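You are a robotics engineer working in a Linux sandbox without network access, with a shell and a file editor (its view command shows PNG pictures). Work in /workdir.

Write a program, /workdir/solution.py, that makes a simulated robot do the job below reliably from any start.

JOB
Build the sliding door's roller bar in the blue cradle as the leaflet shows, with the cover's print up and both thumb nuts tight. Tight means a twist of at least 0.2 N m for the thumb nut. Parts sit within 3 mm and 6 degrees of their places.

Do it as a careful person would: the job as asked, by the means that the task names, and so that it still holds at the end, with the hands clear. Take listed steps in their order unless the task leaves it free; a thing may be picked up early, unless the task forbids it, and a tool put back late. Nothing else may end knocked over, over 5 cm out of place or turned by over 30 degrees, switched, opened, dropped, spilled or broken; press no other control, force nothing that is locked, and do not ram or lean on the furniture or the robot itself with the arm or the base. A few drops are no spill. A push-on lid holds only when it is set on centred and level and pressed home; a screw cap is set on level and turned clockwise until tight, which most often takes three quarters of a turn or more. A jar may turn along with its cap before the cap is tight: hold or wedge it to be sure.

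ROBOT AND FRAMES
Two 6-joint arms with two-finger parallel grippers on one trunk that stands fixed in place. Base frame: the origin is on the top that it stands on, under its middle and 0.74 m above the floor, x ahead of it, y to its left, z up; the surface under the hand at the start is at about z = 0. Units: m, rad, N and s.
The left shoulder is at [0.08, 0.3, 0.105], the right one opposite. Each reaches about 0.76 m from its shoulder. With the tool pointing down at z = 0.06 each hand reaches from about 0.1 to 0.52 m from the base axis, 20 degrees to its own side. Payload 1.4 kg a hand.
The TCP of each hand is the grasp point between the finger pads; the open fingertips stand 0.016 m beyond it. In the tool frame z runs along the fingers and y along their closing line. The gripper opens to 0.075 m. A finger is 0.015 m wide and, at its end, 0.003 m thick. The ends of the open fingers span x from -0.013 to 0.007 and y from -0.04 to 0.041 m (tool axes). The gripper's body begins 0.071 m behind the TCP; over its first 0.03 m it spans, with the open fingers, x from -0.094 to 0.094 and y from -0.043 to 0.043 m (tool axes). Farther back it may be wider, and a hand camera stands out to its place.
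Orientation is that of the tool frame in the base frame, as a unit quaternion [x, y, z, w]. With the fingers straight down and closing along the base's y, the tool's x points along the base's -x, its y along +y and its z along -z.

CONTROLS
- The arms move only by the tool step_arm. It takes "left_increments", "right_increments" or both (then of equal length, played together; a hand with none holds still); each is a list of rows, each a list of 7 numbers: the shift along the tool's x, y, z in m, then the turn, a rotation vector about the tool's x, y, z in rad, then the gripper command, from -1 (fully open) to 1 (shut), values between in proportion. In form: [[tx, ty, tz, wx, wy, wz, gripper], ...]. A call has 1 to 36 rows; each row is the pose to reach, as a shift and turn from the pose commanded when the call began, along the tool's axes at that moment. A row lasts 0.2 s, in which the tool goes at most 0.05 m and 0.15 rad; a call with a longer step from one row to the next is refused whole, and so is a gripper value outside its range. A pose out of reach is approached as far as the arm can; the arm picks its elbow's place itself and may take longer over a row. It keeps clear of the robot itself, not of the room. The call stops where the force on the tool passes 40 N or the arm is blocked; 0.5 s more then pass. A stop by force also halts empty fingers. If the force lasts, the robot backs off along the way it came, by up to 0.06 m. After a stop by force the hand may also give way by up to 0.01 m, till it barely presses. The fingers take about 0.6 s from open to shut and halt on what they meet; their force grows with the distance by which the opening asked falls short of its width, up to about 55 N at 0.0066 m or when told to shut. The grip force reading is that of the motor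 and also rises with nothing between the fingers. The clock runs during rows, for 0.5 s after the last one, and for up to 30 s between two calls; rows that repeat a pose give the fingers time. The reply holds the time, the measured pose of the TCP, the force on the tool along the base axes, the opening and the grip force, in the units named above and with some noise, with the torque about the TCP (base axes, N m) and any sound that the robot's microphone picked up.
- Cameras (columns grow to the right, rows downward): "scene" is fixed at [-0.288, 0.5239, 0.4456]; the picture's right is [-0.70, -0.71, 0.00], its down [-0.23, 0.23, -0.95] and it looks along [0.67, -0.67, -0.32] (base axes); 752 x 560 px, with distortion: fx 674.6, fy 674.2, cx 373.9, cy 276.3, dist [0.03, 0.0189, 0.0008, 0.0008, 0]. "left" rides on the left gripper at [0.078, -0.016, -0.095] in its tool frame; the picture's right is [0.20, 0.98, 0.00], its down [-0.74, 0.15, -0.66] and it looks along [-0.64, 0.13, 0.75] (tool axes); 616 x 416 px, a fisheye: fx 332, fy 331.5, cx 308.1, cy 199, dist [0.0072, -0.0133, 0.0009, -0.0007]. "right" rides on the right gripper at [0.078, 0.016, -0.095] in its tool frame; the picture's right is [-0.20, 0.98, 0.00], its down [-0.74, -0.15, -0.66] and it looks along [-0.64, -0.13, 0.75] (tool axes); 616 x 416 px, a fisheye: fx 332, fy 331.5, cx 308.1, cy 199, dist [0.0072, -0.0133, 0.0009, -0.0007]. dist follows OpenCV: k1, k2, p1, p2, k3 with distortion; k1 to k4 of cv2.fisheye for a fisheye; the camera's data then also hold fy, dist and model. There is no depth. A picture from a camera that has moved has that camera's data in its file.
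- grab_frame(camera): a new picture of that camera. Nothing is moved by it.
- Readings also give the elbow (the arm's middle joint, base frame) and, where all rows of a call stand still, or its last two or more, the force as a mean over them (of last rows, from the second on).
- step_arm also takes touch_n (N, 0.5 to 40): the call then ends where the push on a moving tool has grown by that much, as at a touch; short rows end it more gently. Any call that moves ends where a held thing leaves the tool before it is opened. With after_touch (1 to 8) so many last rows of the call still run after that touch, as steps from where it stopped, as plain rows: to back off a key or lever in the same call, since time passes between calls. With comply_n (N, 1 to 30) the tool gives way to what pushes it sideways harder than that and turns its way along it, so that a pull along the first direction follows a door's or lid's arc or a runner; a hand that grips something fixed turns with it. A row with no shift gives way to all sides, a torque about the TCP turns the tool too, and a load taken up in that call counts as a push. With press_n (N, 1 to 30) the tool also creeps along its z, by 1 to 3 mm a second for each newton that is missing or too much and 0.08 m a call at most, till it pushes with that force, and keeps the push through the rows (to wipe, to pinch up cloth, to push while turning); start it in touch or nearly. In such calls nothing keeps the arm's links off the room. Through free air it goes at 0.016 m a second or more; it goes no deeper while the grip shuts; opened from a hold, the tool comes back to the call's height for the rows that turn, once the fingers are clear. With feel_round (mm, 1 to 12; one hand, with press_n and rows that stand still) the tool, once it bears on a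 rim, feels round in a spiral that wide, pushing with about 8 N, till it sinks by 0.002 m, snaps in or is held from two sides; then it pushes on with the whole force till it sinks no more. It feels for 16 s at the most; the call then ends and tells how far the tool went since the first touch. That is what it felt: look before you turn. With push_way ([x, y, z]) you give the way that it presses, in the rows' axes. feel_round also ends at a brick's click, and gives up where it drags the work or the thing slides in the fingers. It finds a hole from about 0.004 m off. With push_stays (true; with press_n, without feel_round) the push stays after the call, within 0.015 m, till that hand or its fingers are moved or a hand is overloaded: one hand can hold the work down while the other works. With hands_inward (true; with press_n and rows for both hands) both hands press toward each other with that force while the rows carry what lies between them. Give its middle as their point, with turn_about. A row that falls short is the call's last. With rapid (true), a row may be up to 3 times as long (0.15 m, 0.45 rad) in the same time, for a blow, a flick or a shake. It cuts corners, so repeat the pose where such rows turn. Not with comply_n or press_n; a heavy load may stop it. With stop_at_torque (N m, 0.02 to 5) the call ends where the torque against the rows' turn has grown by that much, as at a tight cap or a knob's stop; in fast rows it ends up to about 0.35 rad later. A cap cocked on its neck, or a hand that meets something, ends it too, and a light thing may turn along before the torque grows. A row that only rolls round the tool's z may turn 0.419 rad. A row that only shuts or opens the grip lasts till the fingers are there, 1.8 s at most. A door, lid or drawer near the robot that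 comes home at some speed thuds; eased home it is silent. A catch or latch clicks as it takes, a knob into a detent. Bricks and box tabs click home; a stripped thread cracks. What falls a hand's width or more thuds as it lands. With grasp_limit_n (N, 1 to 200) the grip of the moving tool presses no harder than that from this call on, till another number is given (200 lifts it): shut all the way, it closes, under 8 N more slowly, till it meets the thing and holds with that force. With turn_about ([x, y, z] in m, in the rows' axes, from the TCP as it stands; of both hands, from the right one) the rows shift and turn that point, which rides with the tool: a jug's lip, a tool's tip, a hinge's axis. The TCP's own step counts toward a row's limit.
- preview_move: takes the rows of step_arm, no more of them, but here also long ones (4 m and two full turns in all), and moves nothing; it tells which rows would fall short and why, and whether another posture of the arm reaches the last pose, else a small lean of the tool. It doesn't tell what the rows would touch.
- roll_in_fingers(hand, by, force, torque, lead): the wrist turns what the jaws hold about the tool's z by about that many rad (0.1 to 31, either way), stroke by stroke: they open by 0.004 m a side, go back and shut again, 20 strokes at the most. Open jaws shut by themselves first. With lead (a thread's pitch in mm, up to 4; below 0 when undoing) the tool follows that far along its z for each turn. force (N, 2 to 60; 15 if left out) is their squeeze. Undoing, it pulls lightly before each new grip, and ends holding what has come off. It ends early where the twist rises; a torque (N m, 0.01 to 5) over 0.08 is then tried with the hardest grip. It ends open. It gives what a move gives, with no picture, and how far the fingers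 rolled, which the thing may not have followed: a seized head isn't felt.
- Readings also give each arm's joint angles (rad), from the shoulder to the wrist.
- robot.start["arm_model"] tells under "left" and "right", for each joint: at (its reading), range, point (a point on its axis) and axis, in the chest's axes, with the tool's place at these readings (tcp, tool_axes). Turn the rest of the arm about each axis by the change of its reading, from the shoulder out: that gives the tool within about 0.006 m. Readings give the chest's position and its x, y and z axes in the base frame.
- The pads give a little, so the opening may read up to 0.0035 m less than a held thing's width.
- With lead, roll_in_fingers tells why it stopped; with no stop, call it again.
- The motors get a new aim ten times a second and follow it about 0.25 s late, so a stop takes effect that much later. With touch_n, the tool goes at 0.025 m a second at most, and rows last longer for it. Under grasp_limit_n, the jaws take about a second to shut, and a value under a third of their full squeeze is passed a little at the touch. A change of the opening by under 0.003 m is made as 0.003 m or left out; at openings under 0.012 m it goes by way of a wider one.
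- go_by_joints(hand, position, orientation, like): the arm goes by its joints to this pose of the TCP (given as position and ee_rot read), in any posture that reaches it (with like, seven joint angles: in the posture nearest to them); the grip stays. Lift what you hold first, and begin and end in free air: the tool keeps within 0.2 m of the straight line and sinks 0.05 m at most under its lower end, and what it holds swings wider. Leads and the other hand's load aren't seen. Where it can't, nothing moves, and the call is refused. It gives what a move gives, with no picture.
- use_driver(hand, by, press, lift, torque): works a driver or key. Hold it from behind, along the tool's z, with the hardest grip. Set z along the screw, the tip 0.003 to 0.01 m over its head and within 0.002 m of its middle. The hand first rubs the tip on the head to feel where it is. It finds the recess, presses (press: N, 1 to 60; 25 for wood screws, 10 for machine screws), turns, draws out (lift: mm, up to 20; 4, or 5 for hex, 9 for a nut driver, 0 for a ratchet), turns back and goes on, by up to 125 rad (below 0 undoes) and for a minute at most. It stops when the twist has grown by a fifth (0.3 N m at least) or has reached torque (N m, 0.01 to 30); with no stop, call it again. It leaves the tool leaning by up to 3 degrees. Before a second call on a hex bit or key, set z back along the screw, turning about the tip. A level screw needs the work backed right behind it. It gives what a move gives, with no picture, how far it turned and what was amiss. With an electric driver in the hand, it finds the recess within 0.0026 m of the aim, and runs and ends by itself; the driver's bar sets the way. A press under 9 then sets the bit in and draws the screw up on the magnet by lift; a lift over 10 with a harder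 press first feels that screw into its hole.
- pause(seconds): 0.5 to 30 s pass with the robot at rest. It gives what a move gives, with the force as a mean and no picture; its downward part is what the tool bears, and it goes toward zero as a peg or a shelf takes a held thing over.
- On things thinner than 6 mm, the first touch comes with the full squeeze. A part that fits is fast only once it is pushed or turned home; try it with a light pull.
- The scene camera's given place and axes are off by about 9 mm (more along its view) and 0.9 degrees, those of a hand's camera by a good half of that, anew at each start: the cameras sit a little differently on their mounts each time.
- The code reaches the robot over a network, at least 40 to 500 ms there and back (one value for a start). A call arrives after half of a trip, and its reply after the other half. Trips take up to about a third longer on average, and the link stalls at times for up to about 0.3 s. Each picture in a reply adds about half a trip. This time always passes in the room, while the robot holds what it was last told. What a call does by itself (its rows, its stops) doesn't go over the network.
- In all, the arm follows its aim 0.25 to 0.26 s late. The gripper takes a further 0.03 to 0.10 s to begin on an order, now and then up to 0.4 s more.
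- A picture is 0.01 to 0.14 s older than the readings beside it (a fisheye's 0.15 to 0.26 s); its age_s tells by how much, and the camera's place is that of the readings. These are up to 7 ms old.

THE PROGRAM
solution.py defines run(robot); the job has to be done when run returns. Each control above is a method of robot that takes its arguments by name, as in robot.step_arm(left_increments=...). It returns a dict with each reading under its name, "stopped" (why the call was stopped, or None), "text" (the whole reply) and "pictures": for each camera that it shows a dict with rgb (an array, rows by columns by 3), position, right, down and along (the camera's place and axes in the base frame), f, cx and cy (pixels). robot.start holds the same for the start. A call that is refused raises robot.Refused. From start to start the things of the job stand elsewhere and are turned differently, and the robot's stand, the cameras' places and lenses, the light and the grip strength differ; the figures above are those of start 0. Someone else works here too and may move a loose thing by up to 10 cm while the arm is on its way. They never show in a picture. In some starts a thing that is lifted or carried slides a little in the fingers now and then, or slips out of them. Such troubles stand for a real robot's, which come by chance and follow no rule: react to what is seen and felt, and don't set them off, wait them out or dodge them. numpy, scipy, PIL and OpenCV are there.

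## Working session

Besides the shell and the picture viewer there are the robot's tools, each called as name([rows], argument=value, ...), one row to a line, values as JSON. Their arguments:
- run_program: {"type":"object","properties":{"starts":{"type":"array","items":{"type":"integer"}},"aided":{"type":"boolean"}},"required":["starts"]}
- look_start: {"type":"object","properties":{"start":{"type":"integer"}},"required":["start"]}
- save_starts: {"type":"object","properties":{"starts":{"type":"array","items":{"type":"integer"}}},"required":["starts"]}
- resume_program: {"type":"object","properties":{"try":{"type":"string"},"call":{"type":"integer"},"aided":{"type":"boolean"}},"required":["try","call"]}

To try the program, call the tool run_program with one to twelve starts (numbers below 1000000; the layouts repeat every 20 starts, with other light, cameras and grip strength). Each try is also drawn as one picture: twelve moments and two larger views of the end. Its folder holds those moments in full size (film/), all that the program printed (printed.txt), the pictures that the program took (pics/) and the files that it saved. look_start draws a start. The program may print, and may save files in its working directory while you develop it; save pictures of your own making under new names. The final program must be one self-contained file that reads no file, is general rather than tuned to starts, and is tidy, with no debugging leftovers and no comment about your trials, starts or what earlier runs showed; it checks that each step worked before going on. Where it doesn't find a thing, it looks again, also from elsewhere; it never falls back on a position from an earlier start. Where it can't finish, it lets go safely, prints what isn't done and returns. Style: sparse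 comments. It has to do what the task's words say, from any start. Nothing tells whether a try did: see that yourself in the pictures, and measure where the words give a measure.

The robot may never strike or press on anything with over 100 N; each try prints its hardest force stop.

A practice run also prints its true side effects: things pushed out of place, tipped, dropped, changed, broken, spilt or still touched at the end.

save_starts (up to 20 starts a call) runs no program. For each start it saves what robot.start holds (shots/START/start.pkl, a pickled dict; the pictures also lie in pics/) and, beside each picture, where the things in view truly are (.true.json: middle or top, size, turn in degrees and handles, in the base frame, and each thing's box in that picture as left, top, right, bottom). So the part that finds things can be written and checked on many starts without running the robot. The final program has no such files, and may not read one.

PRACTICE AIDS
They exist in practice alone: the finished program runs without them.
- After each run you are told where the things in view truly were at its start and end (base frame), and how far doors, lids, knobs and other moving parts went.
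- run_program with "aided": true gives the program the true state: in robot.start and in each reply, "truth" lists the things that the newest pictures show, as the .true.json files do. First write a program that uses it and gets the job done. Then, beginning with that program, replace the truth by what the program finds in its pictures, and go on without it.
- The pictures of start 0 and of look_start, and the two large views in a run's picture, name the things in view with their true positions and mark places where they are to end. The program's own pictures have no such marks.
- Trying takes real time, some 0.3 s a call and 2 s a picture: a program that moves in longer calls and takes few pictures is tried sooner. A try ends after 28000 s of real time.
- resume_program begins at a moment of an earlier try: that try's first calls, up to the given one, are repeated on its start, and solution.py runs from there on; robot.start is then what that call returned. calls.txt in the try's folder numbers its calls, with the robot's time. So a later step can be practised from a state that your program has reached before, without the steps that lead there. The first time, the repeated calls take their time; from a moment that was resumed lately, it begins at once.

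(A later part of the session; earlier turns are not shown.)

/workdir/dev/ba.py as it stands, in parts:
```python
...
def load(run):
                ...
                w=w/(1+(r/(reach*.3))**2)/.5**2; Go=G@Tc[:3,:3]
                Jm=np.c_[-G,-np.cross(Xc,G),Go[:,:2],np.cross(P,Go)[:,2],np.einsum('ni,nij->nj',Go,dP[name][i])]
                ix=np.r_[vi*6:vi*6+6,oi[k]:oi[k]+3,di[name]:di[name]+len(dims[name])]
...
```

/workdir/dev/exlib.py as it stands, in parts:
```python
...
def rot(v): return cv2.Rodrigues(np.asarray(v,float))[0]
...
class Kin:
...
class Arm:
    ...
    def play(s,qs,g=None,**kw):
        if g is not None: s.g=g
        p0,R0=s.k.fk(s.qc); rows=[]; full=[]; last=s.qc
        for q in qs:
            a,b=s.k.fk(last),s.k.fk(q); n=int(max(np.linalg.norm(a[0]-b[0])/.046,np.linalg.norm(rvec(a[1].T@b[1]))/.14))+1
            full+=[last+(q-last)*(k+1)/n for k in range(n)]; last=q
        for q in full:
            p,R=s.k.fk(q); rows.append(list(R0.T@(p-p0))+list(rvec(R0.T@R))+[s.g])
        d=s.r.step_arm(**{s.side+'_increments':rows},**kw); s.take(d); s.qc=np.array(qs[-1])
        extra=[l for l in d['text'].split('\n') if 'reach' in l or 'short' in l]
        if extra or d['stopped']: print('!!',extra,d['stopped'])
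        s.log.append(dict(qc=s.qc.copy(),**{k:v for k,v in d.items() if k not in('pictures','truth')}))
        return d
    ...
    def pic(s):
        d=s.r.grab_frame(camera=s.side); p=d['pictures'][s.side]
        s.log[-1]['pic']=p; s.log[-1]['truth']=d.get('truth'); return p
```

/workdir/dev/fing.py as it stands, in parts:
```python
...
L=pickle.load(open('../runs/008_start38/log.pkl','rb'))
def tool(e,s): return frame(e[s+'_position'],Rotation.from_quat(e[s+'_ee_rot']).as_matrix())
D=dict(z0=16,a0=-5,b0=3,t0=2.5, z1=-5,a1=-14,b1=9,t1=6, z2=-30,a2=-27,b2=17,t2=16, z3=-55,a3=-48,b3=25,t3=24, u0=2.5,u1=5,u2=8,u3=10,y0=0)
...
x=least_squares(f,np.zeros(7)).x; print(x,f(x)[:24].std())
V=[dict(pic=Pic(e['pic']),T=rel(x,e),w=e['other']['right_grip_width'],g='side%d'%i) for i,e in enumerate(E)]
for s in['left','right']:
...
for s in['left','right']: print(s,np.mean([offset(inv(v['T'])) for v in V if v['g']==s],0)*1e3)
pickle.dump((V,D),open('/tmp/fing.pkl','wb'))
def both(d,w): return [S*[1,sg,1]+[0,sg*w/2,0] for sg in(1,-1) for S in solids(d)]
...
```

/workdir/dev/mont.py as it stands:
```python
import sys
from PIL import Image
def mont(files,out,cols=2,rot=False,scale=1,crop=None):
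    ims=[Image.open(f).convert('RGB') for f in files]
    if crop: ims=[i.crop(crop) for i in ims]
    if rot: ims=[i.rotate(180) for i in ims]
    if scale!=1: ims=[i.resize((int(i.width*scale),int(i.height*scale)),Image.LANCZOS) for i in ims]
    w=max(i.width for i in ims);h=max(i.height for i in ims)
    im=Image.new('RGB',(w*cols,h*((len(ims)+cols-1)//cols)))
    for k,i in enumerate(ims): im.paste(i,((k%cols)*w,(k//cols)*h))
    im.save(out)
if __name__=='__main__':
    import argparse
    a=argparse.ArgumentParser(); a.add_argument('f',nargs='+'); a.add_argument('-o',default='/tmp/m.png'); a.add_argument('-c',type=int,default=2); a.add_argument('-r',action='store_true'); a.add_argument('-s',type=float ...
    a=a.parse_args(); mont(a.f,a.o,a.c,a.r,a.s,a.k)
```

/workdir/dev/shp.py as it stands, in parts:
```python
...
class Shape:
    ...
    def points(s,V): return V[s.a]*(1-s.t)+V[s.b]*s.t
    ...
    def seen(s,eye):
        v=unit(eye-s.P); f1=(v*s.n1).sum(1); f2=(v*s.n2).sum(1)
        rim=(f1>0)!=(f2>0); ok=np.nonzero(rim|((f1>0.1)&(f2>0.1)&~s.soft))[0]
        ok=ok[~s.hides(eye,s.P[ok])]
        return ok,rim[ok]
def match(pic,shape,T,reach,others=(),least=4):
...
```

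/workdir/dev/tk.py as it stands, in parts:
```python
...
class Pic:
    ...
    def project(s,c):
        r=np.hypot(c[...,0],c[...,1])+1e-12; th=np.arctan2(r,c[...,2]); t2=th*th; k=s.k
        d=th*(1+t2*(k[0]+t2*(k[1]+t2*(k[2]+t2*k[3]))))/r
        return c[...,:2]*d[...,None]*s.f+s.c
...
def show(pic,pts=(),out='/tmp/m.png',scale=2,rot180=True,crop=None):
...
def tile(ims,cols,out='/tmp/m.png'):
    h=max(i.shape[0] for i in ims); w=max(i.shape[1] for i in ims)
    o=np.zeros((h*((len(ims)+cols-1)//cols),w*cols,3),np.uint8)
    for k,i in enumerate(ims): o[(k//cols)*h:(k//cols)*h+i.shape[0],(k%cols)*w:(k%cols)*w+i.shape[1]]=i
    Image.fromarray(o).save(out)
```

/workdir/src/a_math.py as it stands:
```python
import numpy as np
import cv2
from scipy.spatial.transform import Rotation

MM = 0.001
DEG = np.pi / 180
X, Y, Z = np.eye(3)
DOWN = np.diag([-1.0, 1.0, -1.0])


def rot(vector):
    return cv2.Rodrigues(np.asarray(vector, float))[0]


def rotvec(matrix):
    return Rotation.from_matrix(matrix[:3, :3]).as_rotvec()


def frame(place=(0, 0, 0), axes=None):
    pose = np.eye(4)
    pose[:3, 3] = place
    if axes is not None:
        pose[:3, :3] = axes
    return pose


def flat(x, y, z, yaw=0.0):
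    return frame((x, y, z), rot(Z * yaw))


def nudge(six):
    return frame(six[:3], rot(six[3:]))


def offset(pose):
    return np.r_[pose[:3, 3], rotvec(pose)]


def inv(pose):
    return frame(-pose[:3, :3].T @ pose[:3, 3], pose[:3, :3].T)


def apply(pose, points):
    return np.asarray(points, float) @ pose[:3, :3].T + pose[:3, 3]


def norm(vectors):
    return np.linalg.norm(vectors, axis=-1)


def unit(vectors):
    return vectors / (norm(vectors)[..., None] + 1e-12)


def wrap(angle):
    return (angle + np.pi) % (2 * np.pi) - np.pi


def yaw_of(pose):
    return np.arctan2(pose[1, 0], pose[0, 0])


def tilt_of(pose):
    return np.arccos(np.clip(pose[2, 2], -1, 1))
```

View /tmp/m.png

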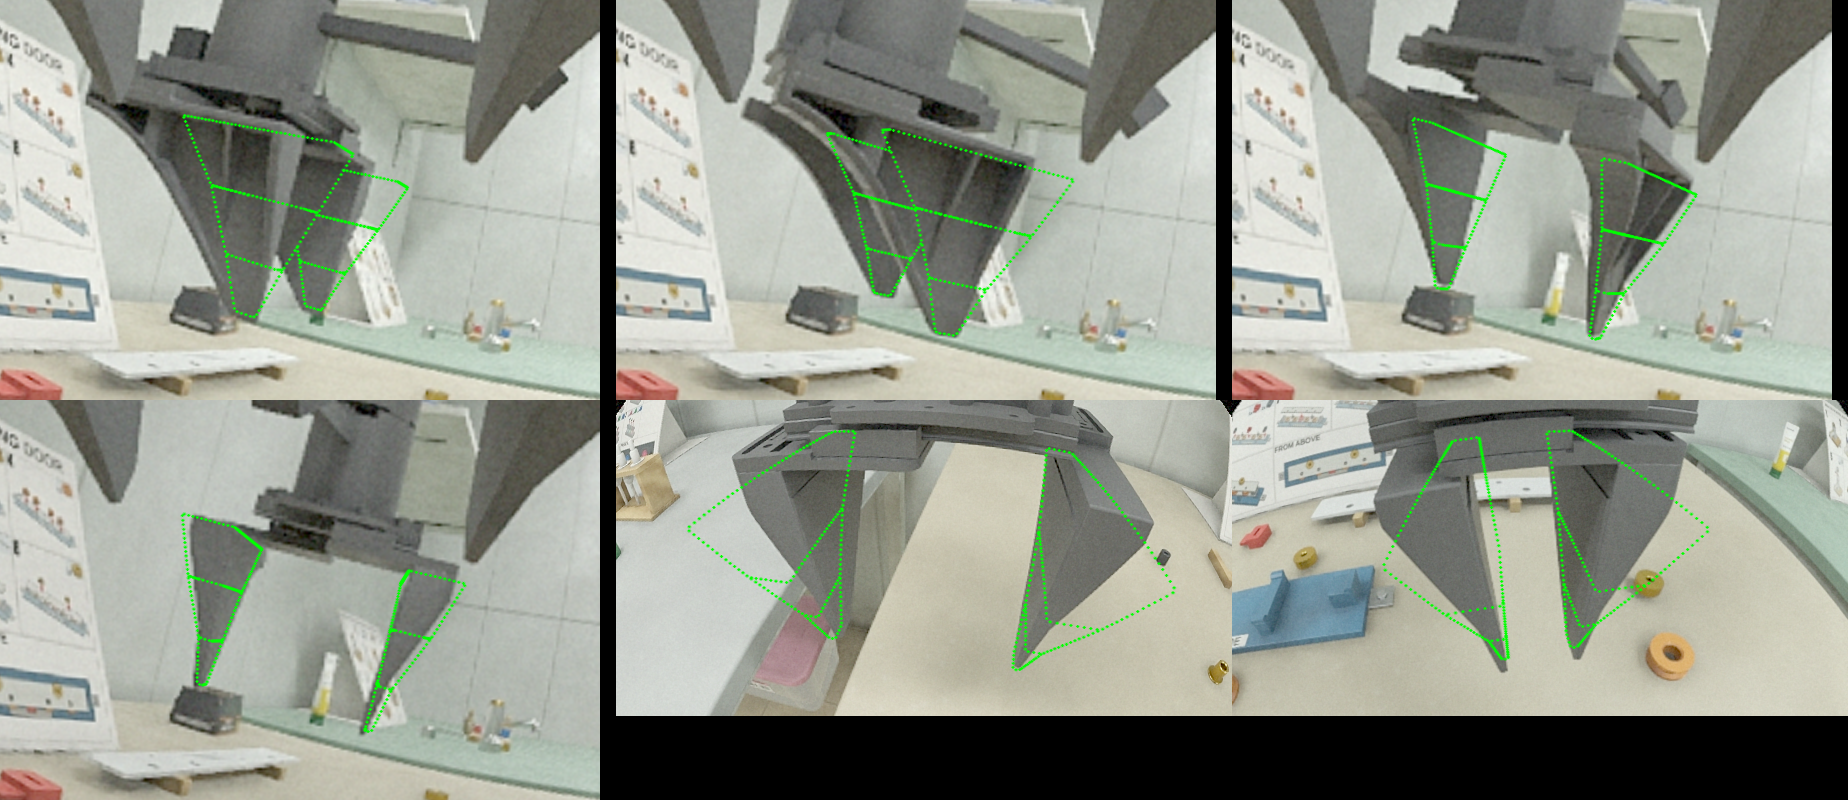

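```bash
cd /workdir/dev && cat > fing2.py <<'E'
from shp import *
np.set_printoptions(precision=2,suppress=True,linewidth=200)
V,_=pickle.load(open('/tmp/fing.pkl','rb'))
ZS=[16,0,-20,-38,-54]
D=dict(y0=0)
for i,(a,b,t,u) in enumerate([(-5,3,2.5,2.5),(-13,6,4,4),(-25,8,10,7),(-41,9,17,10),(-64,10,23,12)]): D|={f'a{i}':a,f'b{i}':b,f't{i}':t,f'u{i}':u,f'z{i}':ZS[i]}
def sect(d,i):
    z,a,b,t,u=[d[k+str(i)] for k in 'zabtu']; y=d['y0']
    return np.array([[a,y,z],[b,y,z],[b,t,z],[a,u,z]])*MM
def both(d,w): return [np.vstack([sect(d,i),sect(d,i+1)])*[1,sg,1]+[0,sg*w/2,0] for sg in(1,-1) for i in range(4)]
def grad(pic,Xc,n):
    r0=(pic.project(Xc)*n).sum(1)
    return r0,np.stack([((pic.project(Xc+e*1e-6)*n).sum(1)-r0)/1e-6 for e in np.eye(3)],1)
G=sorted({v['g'] for v in V}); T0={v['g']:v['T'].copy() for v in V}; TG=dict(T0); D0=dict(D); keys=list(D)
def keep(sh):
    k=((abs(sh.T[:,2])>.2)&(abs(sh.V[sh.a,2]-sh.V[sh.b,2])>1e-3)&((sh.a%4)==(sh.b%4)))|(sh.P[:,2]>.0155)
    for a in'a b t n1 n2 soft part P T'.split(): setattr(sh,a,getattr(sh,a)[k])
    sh.soft[:]=True
    return sh
for v in V:
    p=v['pic']; p.rgb=np.minimum(p.rgb.mean(2,keepdims=True),120).repeat(3,2); p.rgb=np.maximum(p.rgb,60)
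for it,reach in enumerate([20]*6+[12]*5+[6]*5+[3]*5+[2]*4):
    n=6*len(G)+len(keys); H=np.zeros((n,n)); g=np.zeros(n); R=[]
    for v in V:
        sh=keep(Shape(both(D,v['w']),step=2*MM)); T=TG[v['g']]; p=v['pic']
        i,nn,d,w,obs=match(p,sh,T,reach if v['g'][0]!='s' else max(2,reach/2))
        dP=np.stack([sh.points(np.vstack(both({**D,a:D[a]+.01},v['w']))-sh.V)[i]/.01 for a in keys],2)
        Xc=apply(T,sh.P[i]); r,Gr=grad(p,Xc,nn); r=r-d; w=w/(1+(r/(reach*.3))**2)*(4 if v['g'][0]!='s' else 1); Go=Gr@T[:3,:3]
        Jm=np.c_[Go,np.cross(sh.P[i],Go),np.einsum('ni,nij->nj',Go,dP)]; k=G.index(v['g'])*6
        ix=np.r_[k:k+6,6*len(G):n]; H[np.ix_(ix,ix)]+=Jm.T@(Jm*w[:,None]); g[ix]+=Jm.T@(w*r); R.append(np.median(abs(r)))
    for k,a in enumerate(G):
        w=1/np.array([.004]*3+([.04]*3 if a[0]=='s' else [.004]*3))**2; ix=np.arange(k*6,k*6+6); H[ix,ix]+=w; g[ix]+=w*offset(inv(T0[a])@TG[a])
    for j,a in enumerate(keys):
        w=1e4 if a[0]=='z' else 1e3 if a=='a1' else .3; k=6*len(G)+j; H[k,k]+=w; g[k]+=w*(D[a]-D0[a])
    x=-np.linalg.solve(H,g)
    for k,a in enumerate(G): TG[a]=TG[a]@nudge(x[k*6:k*6+6])
    for j,a in enumerate(keys): D[a]+=x[6*len(G)+j]
print(np.array(R)); print(D['y0'])
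for i in range(5): print([round(float(D[k+str(i)]),1) for k in 'zabtu'])
for a in['left','right']: print(a,offset(T0[a].T.T@np.eye(4))*0+offset(inv(inv(T0[a]))@inv(TG[a]))*np.r_[[1e3]*3,[1/DEG]*3],offset(inv(TG[a]))*1e3)
def draw(idx,crop,scale=2):
    ims=[]
    for i in idx:
        v=V[i]; sh=keep(Shape(both(D,v['w']),step=2*MM)); T=TG[v['g']]; k,rim=sh.seen(inv(T)[:3,3]); p=v['pic']
        q=Pic(p.raw); q.raw=dict(p.raw); q.raw['rgb']=(255*(p.raw['rgb']/255.)**.55).astype(np.uint8)
        ims.append(show(q,[p.project(apply(T,sh.P[k[rim]]))],out=None,scale=scale,crop=crop))
    return ims
tile(draw([0,1,5],(150,30,450,230))+draw([12,18,21],(60,100,560,416),1.2),3)
E
python3 fing2.py
```

```text
[0.51 0.57 0.24 0.22 0.41 0.22 0.81 0.74 0.25 0.32 0.38 0.36 0.34 0.35 0.29 0.42 0.42 0.99 0.37 0.32 0.34 0.33 0.32 1.22]
1.79095515563436
[16.0, 0.5, 7.9, 3.1, 0.4]
[0.0, -13.0, 9.3, 5.1, 0.1]
[-20.0, -33.1, 11.0, 8.4, 3.9]
[-38.0, -44.1, 10.0, 17.2, 13.5]
[-54.0, -60.0, 9.6, 23.9, 22.0]
left [  2.33  -1.68 -12.47   0.38   0.32  -0.04] [  86.64  -15.8  -103.   -594.75 -479.76 1301.88]
right [-1.26  0.83  0.2  -0.22  0.22  0.28] [  77.42   14.58  -95.55 -520.21 -632.18 1693.8 ]
```

View /tmp/m.png

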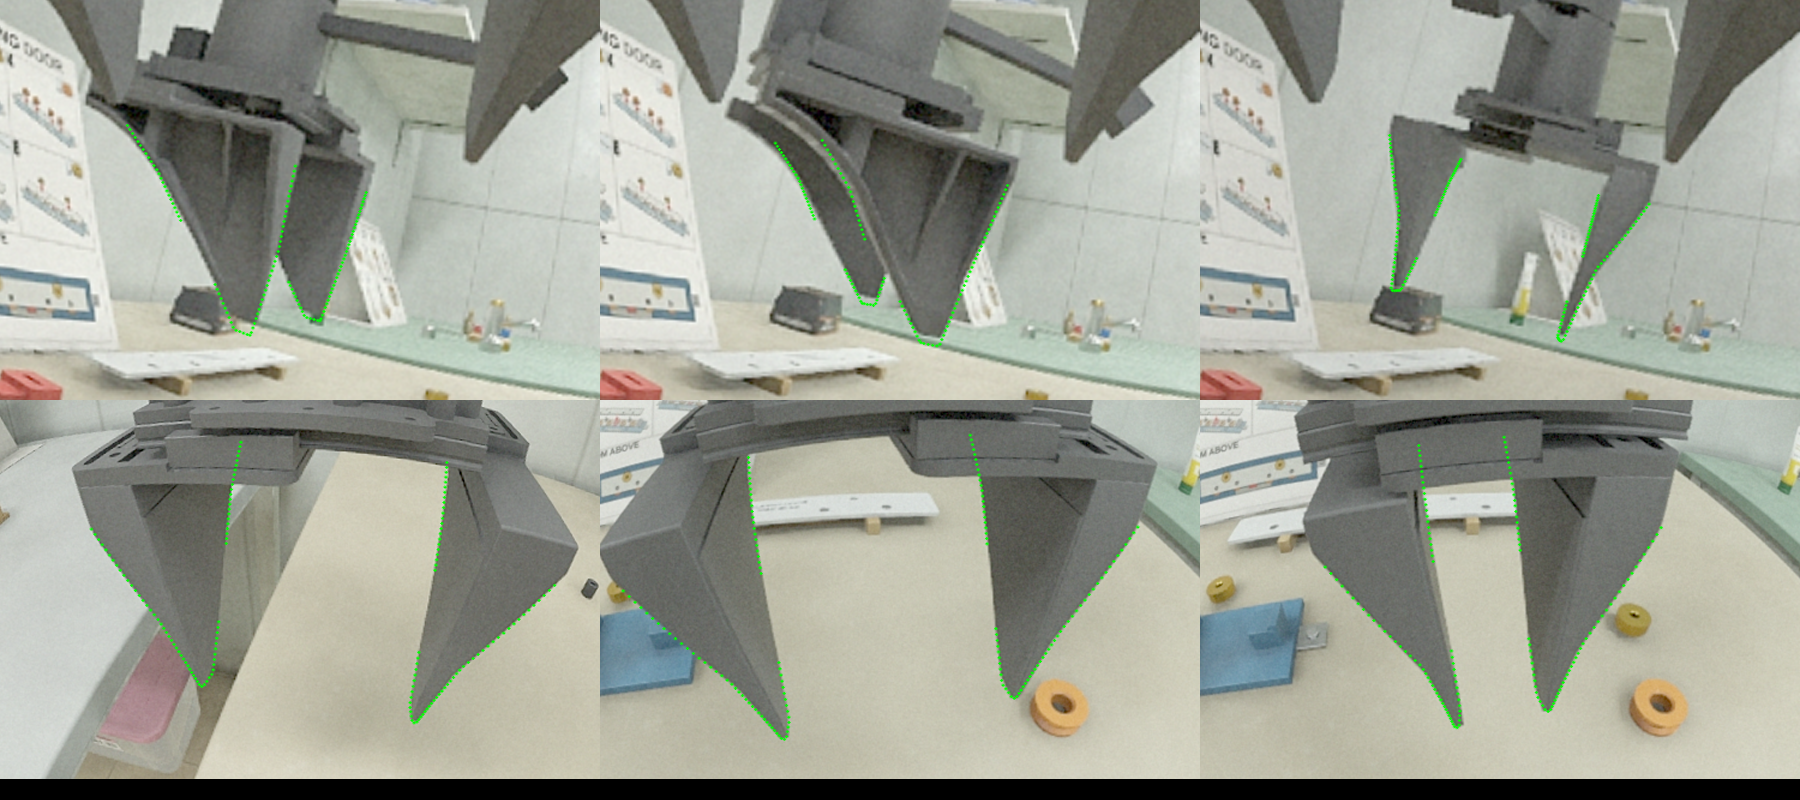

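```bash
cd /workdir/dev && cat > fing3.py <<'E'
from shp import *
np.set_printoptions(precision=2,suppress=True,linewidth=200)
V,_=pickle.load(open('/tmp/fing.pkl','rb'))
def tool(e,s): return frame(e[s+'_position'],Rotation.from_quat(e[s+'_ee_rot']).as_matrix())
M={'left':[],'right':[]}
for k in range(20):
    st=pickle.load(open(f'../shots/{k}/start.pkl','rb'))
    for s in['left','right']:
        p=Pic(st['pictures'][s]); V.append(dict(pic=p,T=inv(p.pose)@tool(st,s),w=st[s+'_grip_width'],g=f'z{s}{k}')); M[s].append(offset(inv(V[-1]['T'])))
for s in M: print(s,np.mean(M[s],0)*1e3,np.std(M[s],0)*1e3)
ZS=[16,4,-8,-22,-38,-54]; NS=len(ZS)
D=dict(y0=0)
for i,(a,b,t) in enumerate([(-1,6,2.5),(-10,7,4),(-18,7,5.5),(-28,8,9),(-43,8,17),(-62,8,23)]): D|={f'a{i}':a,f'b{i}':b,f't{i}':t,f'z{i}':ZS[i]}
def sect(d,i):
    z,a,b,t=[d[k+str(i)] for k in 'zabt']; y=d['y0']
    return np.array([[a,y,z],[b,y,z],[b,t,z],[a,t,z]])*MM
def both(d,w): return [np.vstack([sect(d,i),sect(d,i+1)])*[1,sg,1]+[0,sg*w/2,0] for sg in(1,-1) for i in range(NS-1)]
def grad(pic,Xc,n):
    r0=(pic.project(Xc)*n).sum(1)
    return r0,np.stack([((pic.project(Xc+e*1e-6)*n).sum(1)-r0)/1e-6 for e in np.eye(3)],1)
G=sorted({v['g'] for v in V}); T0={v['g']:v['T'].copy() for v in V}; TG=dict(T0); D0=dict(D); keys=list(D)
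def keep(sh):
    k=(abs(sh.V[sh.a,2]-sh.V[sh.b,2])>1e-3)|(sh.P[:,2]>sh.P[:,2].max()-1e-4)
    for a in'a b t n1 n2 soft part P T'.split(): setattr(sh,a,getattr(sh,a)[k])
    sh.soft[:]=True
    return sh
for v in V:
    p=v['pic']; g=p.rgb.mean(2,keepdims=True); lo=np.percentile(g[230:330],25); p.rgb=np.clip(g,lo+15,lo+80).repeat(3,2)
for it,reach in enumerate([24]*6+[12]*5+[6]*5+[3]*5+[2]*4):
    n=6*len(G)+len(keys); H=np.zeros((n,n)); g=np.zeros(n); R=[]; C={}
    for v in V:
        w=round(v['w'],4)
        if w not in C:
            sh=keep(Shape(both(D,w),step=1.5*MM)); C[w]=sh,np.stack([sh.points(np.vstack(both({**D,a:D[a]+.01},w))-sh.V)/.01 for a in keys],2)
        sh,dP=C[w]; T=TG[v['g']]; p=v['pic']
        i,nn,d,w,obs=match(p,sh,T,reach if v['g'][0]!='s' else max(2,reach/2))
        Xc=apply(T,sh.P[i]); r,Gr=grad(p,Xc,nn); r=r-d; w=w/(1+(r/(reach*.3))**2)*(.3 if v['g'][0]=='z' else 1); Go=Gr@T[:3,:3]
        Jm=np.c_[Go,np.cross(sh.P[i],Go),np.einsum('ni,nij->nj',Go,dP[i])]; k=G.index(v['g'])*6
        ix=np.r_[k:k+6,6*len(G):n]; H[np.ix_(ix,ix)]+=Jm.T@(Jm*w[:,None]); g[ix]+=Jm.T@(w*r); R.append(np.median(abs(r)))
    for k,a in enumerate(G):
        ix=np.arange(k*6,k*6+6); T=T0[a]; Ad=np.zeros((6,6)); Ad[:3,:3]=Ad[3:,3:]=T[:3,:3]; Ad[:3,3:]=np.cross(T[:3,3],T[:3,:3].T).T
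        W=np.diag(1/np.array([.004]*3+[.04]*3)**2) if a[0]=='s' else Ad.T@np.diag(1/np.array([.002,.002,.005,.006,.006,.006])**2)@Ad
        H[np.ix_(ix,ix)]+=W; g[ix]+=W@offset(inv(T0[a])@TG[a])
    for j,a in enumerate(keys):
        w=1e4 if a[0]=='z' and (a!='z0' or it<12) or it<4 or a=='y0' and it<12 else .1; k=6*len(G)+j; H[k,k]+=w; g[k]+=w*(D[a]-D0[a])
    x=-np.linalg.solve(H,g)
    for k,a in enumerate(G): TG[a]=TG[a]@nudge(x[k*6:k*6+6])
    for j,a in enumerate(keys): D[a]+=x[6*len(G)+j]
print(np.array(R)); print(D['y0'])
for i in range(NS): print([round(float(D[k+str(i)]),1) for k in 'zabt'])
u=np.r_[[1e3]*3,[1/DEG]*3]
for a in['left','right']:
    print(a,offset(T0[a]@inv(TG[a]))*u); E=np.array([offset(T0[b]@inv(TG[b]))*u for b in G if b.startswith('z'+a)]); print(E.mean(0),E.std(0),abs(E).max(0))
def draw(idx,crop,scale=2):
    ims=[]
    for i in idx:
        v=V[i]; sh=keep(Shape(both(D,v['w']),step=2*MM)); T=TG[v['g']]; k,rim=sh.seen(inv(T)[:3,3]); p=v['pic']
        q=Pic(p.raw); q.raw=dict(p.raw); q.raw['rgb']=(255*(p.raw['rgb']/255.)**.55).astype(np.uint8)
        ims.append(show(q,[p.project(apply(T,sh.P[k[rim]]))],out=None,scale=scale,crop=crop))
    return ims
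tile(draw([0,1,5],(150,30,450,230))+draw([12,18,21],(170,120,440,280),2.2),3)
E
python3 fing3.py
```

```text
left [  76.8   -16.21  -94.98 -599.21 -488.55 1303.37] [0.19 0.17 0.17 1.03 1.27 1.01]
right [  77.7    16.01  -94.71 -514.75 -631.84 1689.22] [0.35 0.18 0.32 1.19 1.12 1.24]
[0.4  0.33 0.42 0.39 0.22 0.32 0.44 0.41 0.22 0.36 0.25 0.27 0.31 0.33 0.35 0.45 0.58 1.62 0.27 0.28 0.25 0.36 0.46 2.   0.33 0.29 0.26 0.26 0.3  0.26 0.26 0.33 0.22 0.32 0.28 0.28 0.32 0.31 0.16
 0.3  0.24 0.34 0.28 0.26 0.21 0.32 0.28 0.32 0.29 0.32 0.24 0.33 0.2  0.28 0.22 0.33 0.31 0.34 0.23 0.25 0.23 0.28 0.18 0.29]
0.23939858739606382
[17.3, -6.1, 5.3, 2.9]
[4.0, -17.9, 6.2, 4.7]
[-8.0, -26.0, 5.8, 6.8]
[-22.0, -36.0, 6.4, 11.5]
[-38.0, -47.7, 6.3, 18.4]
[-54.0, -68.5, 5.3, 25.5]
left [ 2.79 -1.05 -6.47  0.5  -0.17  0.21]
[-0.13 -1.94  0.68  0.05  0.12  0.02] [3.07 2.6  4.14 0.2  0.23 0.17] [7.58 8.09 8.6  0.42 0.59 0.36]
right [-0.93  1.68  5.77 -0.05  0.41  0.11]
[0.29 0.27 0.28 0.06 0.02 0.23] [2.61 2.65 6.02 0.14 0.18 0.25] [ 5.11  6.95 12.36  0.33  0.35  0.54]
```

View /tmp/m.png

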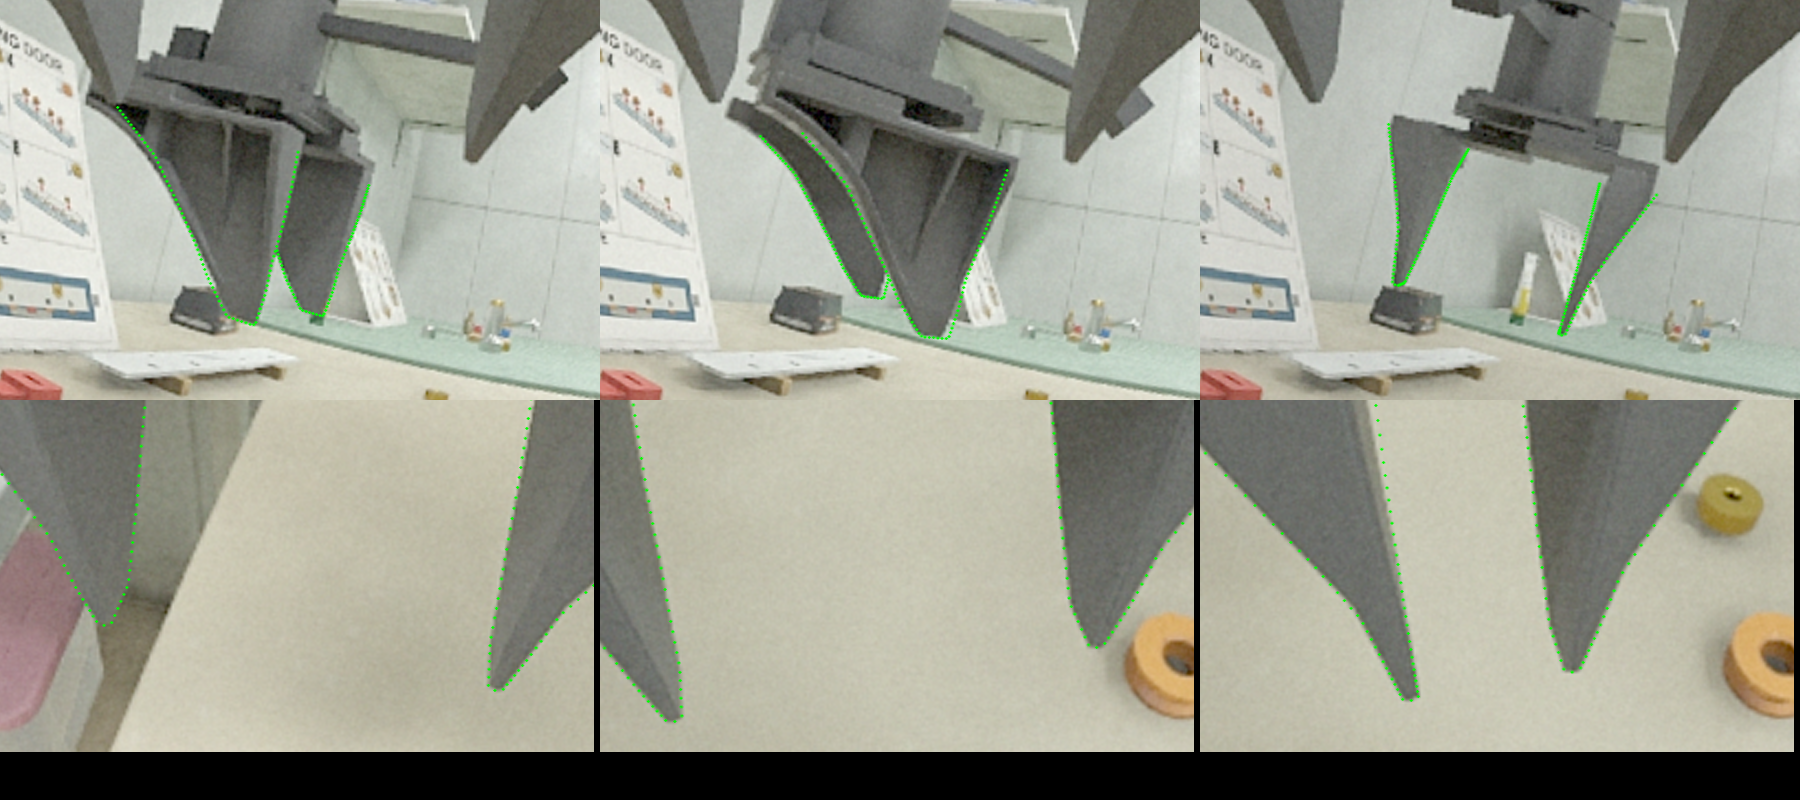

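```bash
cd /workdir
cd dev && python3 - <<'E'
from tk import *
import exlib, json, glob
np.set_printoptions(precision=4,suppress=True,linewidth=200)
for k in(0,1):
  st=pickle.load(open(f'../shots/{k}/start.pkl','rb'))
  for s in['left','right']:
    K=exlib.Kin(st,s)
    R=np.eye(3); t=np.zeros(3); q=np.zeros(6); print(k,s,K.at)
    for i in range(6):
        print('  ',R@K.ax[i],R@K.pt[i]+t,K.lim[i]); r=rot(K.ax[i]*(q[i]-K.at[i])); t=t+R@(K.pt[i]-r@K.pt[i]); R=R@r
    print('  ',R@K.tcp+t,(R@K.R0).ravel())
    if k: break
print(st.keys())
P=[]
for k in range(20):
    T={}
    for f in glob.glob(f'../shots/{k}/pics/*.true.json'):
        d=json.load(open(f)); d=d if isinstance(d,list) else d.get('things',d)
        for t in d: T[t['name'],tuple(t['centre'])]=t
    P+=[(k,n,*c) for n,c in T]
print(set(p[1] for p in P))
A=np.array([p[2:] for p in P]); print(A.min(0),A.max(0),len(A))
im=np.full((700,1000,3),255,np.uint8)
f=lambda x,y:(int(500-y*650),int(600-x*650))
for p in P: cv2.circle(im,f(p[2],p[3]),6 if 'plate' in p[1] else 3,(255,0,0) if 'axle' in p[1] else (0,0,255) if 'cover' in p[1] else (0,0,0),-1)
for y in(.3,-.3):
    for r in(.05,.2,.5,.7): cv2.circle(im,f(.06,y),int(r*650),(0,180,0),1)
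Image.fromarray(im).save('/tmp/m.png')
E
```

```text
0 left [0.0119 0.4308 1.3708 1.3446 1.5598 0.0122]
   [ 0.  0. -1.] [0.0599 0.2999 0.064 ] [-2.5831  3.0194]
   [-0.0001  1.      0.    ] [0.0799 0.2998 0.1049] [-1.5359  2.0595]
   [-0.0001  1.      0.    ] [0.0799 0.2998 0.3689] [0.0349 3.0543]
   [-0.0001  1.     -0.    ] [0.0199 0.2999 0.6139] [-1.5359  1.5359]
   [-1.     -0.0001 -0.    ] [-0.0197  0.2999  0.6879] [0.0349 3.1067]
   [-0.  1. -0.] [0.0199 0.2646 0.6879] [-2.0595  2.0595]
   [0.0639 0.1336 0.688 ] [ 1. -0.  0.  0.  0. -1.  0.  1.  0.]
0 right [0.0087 0.4428 1.2867 1.4233 1.5605 0.0136]
   [0. 0. 1.] [ 0.0599 -0.3001  0.064 ] [-2.5831  3.0194]
   [0. 1. 0.] [ 0.0799 -0.3001  0.1049] [-1.5359  2.0595]
   [0. 1. 0.] [ 0.0799 -0.3001  0.369 ] [0.0349 3.0543]
   [0. 1. 0.] [ 0.0199 -0.3     0.614 ] [-1.5359  1.5359]
   [ 1. -0. -0.] [-0.0196 -0.3001  0.6879] [0.0349 3.1067]
   [ 0.      1.     -0.0001] [ 0.0199 -0.2647  0.6879] [-2.0595  2.0595]
   [ 0.0639 -0.1337  0.688 ] [ 1.     -0.      0.     -0.     -0.0001  1.     -0.     -1.     -0.0001]
1 left [-1.0638  0.3929  1.4832  1.2812  1.579  -1.0514]
   [ 0.  0. -1.] [0.06  0.3   0.064] [-2.5831  3.0194]
   [0. 1. 0.] [0.08   0.3    0.1049] [-1.5359  2.0595]
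   [ 0.  1. -0.] [0.08   0.3    0.3689] [0.0349 3.0543]
   [ 0.  1. -0.] [0.0199 0.2999 0.614 ] [-1.5359  1.5359]
   [-1. -0. -0.] [-0.0195  0.3     0.688 ] [0.0349 3.1067]
   [-0.0001  1.      0.    ] [0.02   0.2647 0.688 ] [-2.0595  2.0595]
   [0.064  0.1337 0.688 ] [ 1.      0.      0.0001  0.0001 -0.     -1.     -0.      1.     -0.    ]
dict_keys(['stopped', 'text', 'time', 'left_position', 'left_ee_rot', 'left_wrist_force', 'left_ft_torque', 'left_grip_width', 'left_gripper_force', 'left_joint angles', 'left_elbow', 'right_position', 'right_ee_rot', 'right_wrist_force', 'right_ft_torque', 'right_grip_width', 'right_gripper_force', 'right_joint angles', 'right_elbow', 'chest position', 'chest axes', 'pictures', 'arm_model'])
{'track guide', 'cover plate', 'grooved wheel', 'axle plate', 'thumb nut', 'plate rest', 'flanged bush', 'spacer sleeve', 'end buffer'}
[-0.014 -0.681  0.006] [0.786 0.676 0.033] 320
```

View /tmp/m.png

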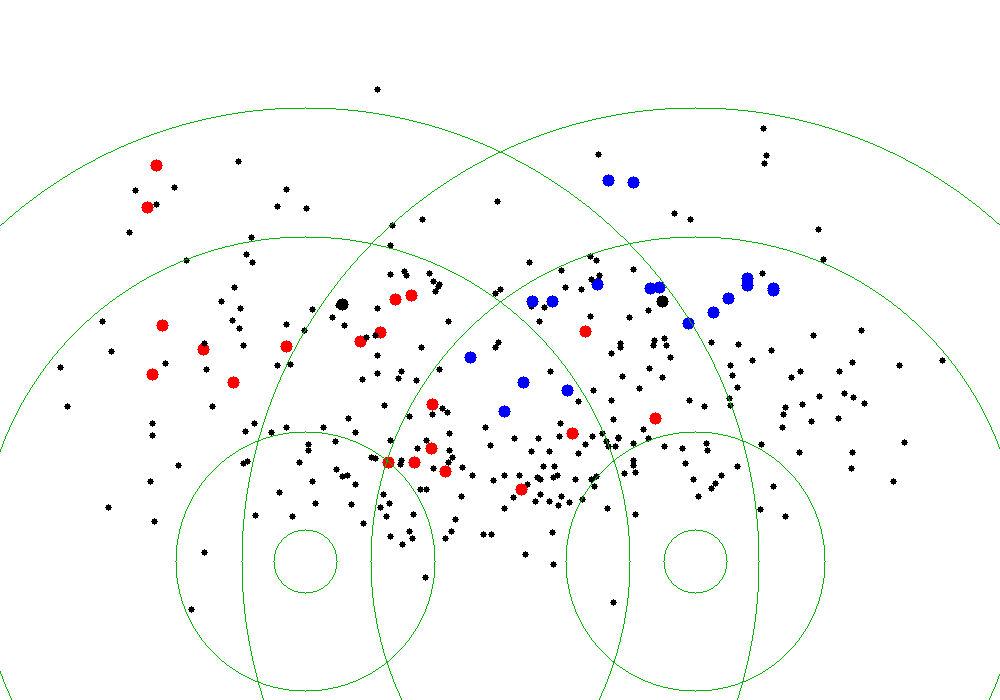

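```bash
cd /workdir && python3 dev/mont.py shots/{1,9,17,4,7,19}/pics/000_scene.png -c 3 -s 0.8 && python3 - <<'E'
import pickle
for k in range(20):
    st=pickle.load(open(f'shots/{k}/start.pkl','rb')); print(k,st['left_position'],st['right_position'],[round(float(x),2) for x in st['pictures']['scene']['position']])
E
```

```text
0 [0.3972, 0.2937, 0.1072] [0.3978, -0.2947, 0.1243] [-0.29, 0.52, 0.45]
1 [0.194, 0.6227, 0.093] [0.3982, -0.2948, 0.1258] [-0.48, -0.13, 0.41]
2 [0.398, 0.2935, 0.1171] [0.3972, -0.2941, 0.1243] [-0.44, -0.68, 0.45]
3 [0.3963, 0.2938, 0.118] [0.3972, -0.2947, 0.1252] [-0.26, -1.34, 0.43]
4 [0.397, 0.2943, 0.1277] [0.397, -0.2939, 0.1255] [0.68, -1.01, 0.32]
5 [0.3979, 0.2931, 0.1174] [0.3976, -0.2944, 0.1249] [0.11, -0.19, 1.08]
6 [0.3972, 0.2945, 0.1173] [0.3971, -0.2935, 0.1247] [-0.16, -0.99, 0.36]
7 [0.3951, 0.2943, 0.1179] [0.3977, -0.2938, 0.1239] [-0.8, 0.37, 0.56]
8 [0.3976, 0.2949, 0.1195] [0.3969, -0.2933, 0.1256] [-0.64, -1.24, 0.41]
9 [0.1884, 0.6298, 0.1137] [0.2987, -0.2428, 0.1269] [0.56, 1.2, 0.59]
10 [0.3972, 0.2931, 0.1177] [0.3972, -0.2952, 0.1251] [-0.09, 1.02, 0.54]
11 [0.3966, 0.2939, 0.1169] [0.3972, -0.2941, 0.1245] [0.05, 0.14, 1.05]
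12 [0.3968, 0.2934, 0.1167] [0.3973, -0.2945, 0.1244] [-0.31, 0.88, 0.32]
13 [0.3979, 0.2936, 0.1094] [0.3967, -0.2941, 0.1238] [0.1, -0.18, 1.14]
14 [0.3977, 0.2936, 0.1251] [0.3972, -0.294, 0.1247] [-0.4, -0.64, 0.41]
15 [0.3965, 0.293, 0.1174] [0.3971, -0.2945, 0.1246] [-0.37, 1.39, 0.46]
16 [0.398, 0.2948, 0.1117] [0.3974, -0.294, 0.1242] [-0.32, 0.59, 0.57]
17 [0.1882, 0.6302, 0.1133] [0.3972, -0.2948, 0.1255] [0.69, 1.26, 0.34]
18 [0.3969, 0.2938, 0.1173] [0.3977, -0.2943, 0.1248] [0.0, -0.03, 1.08]
19 [0.3974, 0.2939, 0.1172] [0.3972, -0.294, 0.1253] [0.66, -1.03, 0.36]
```

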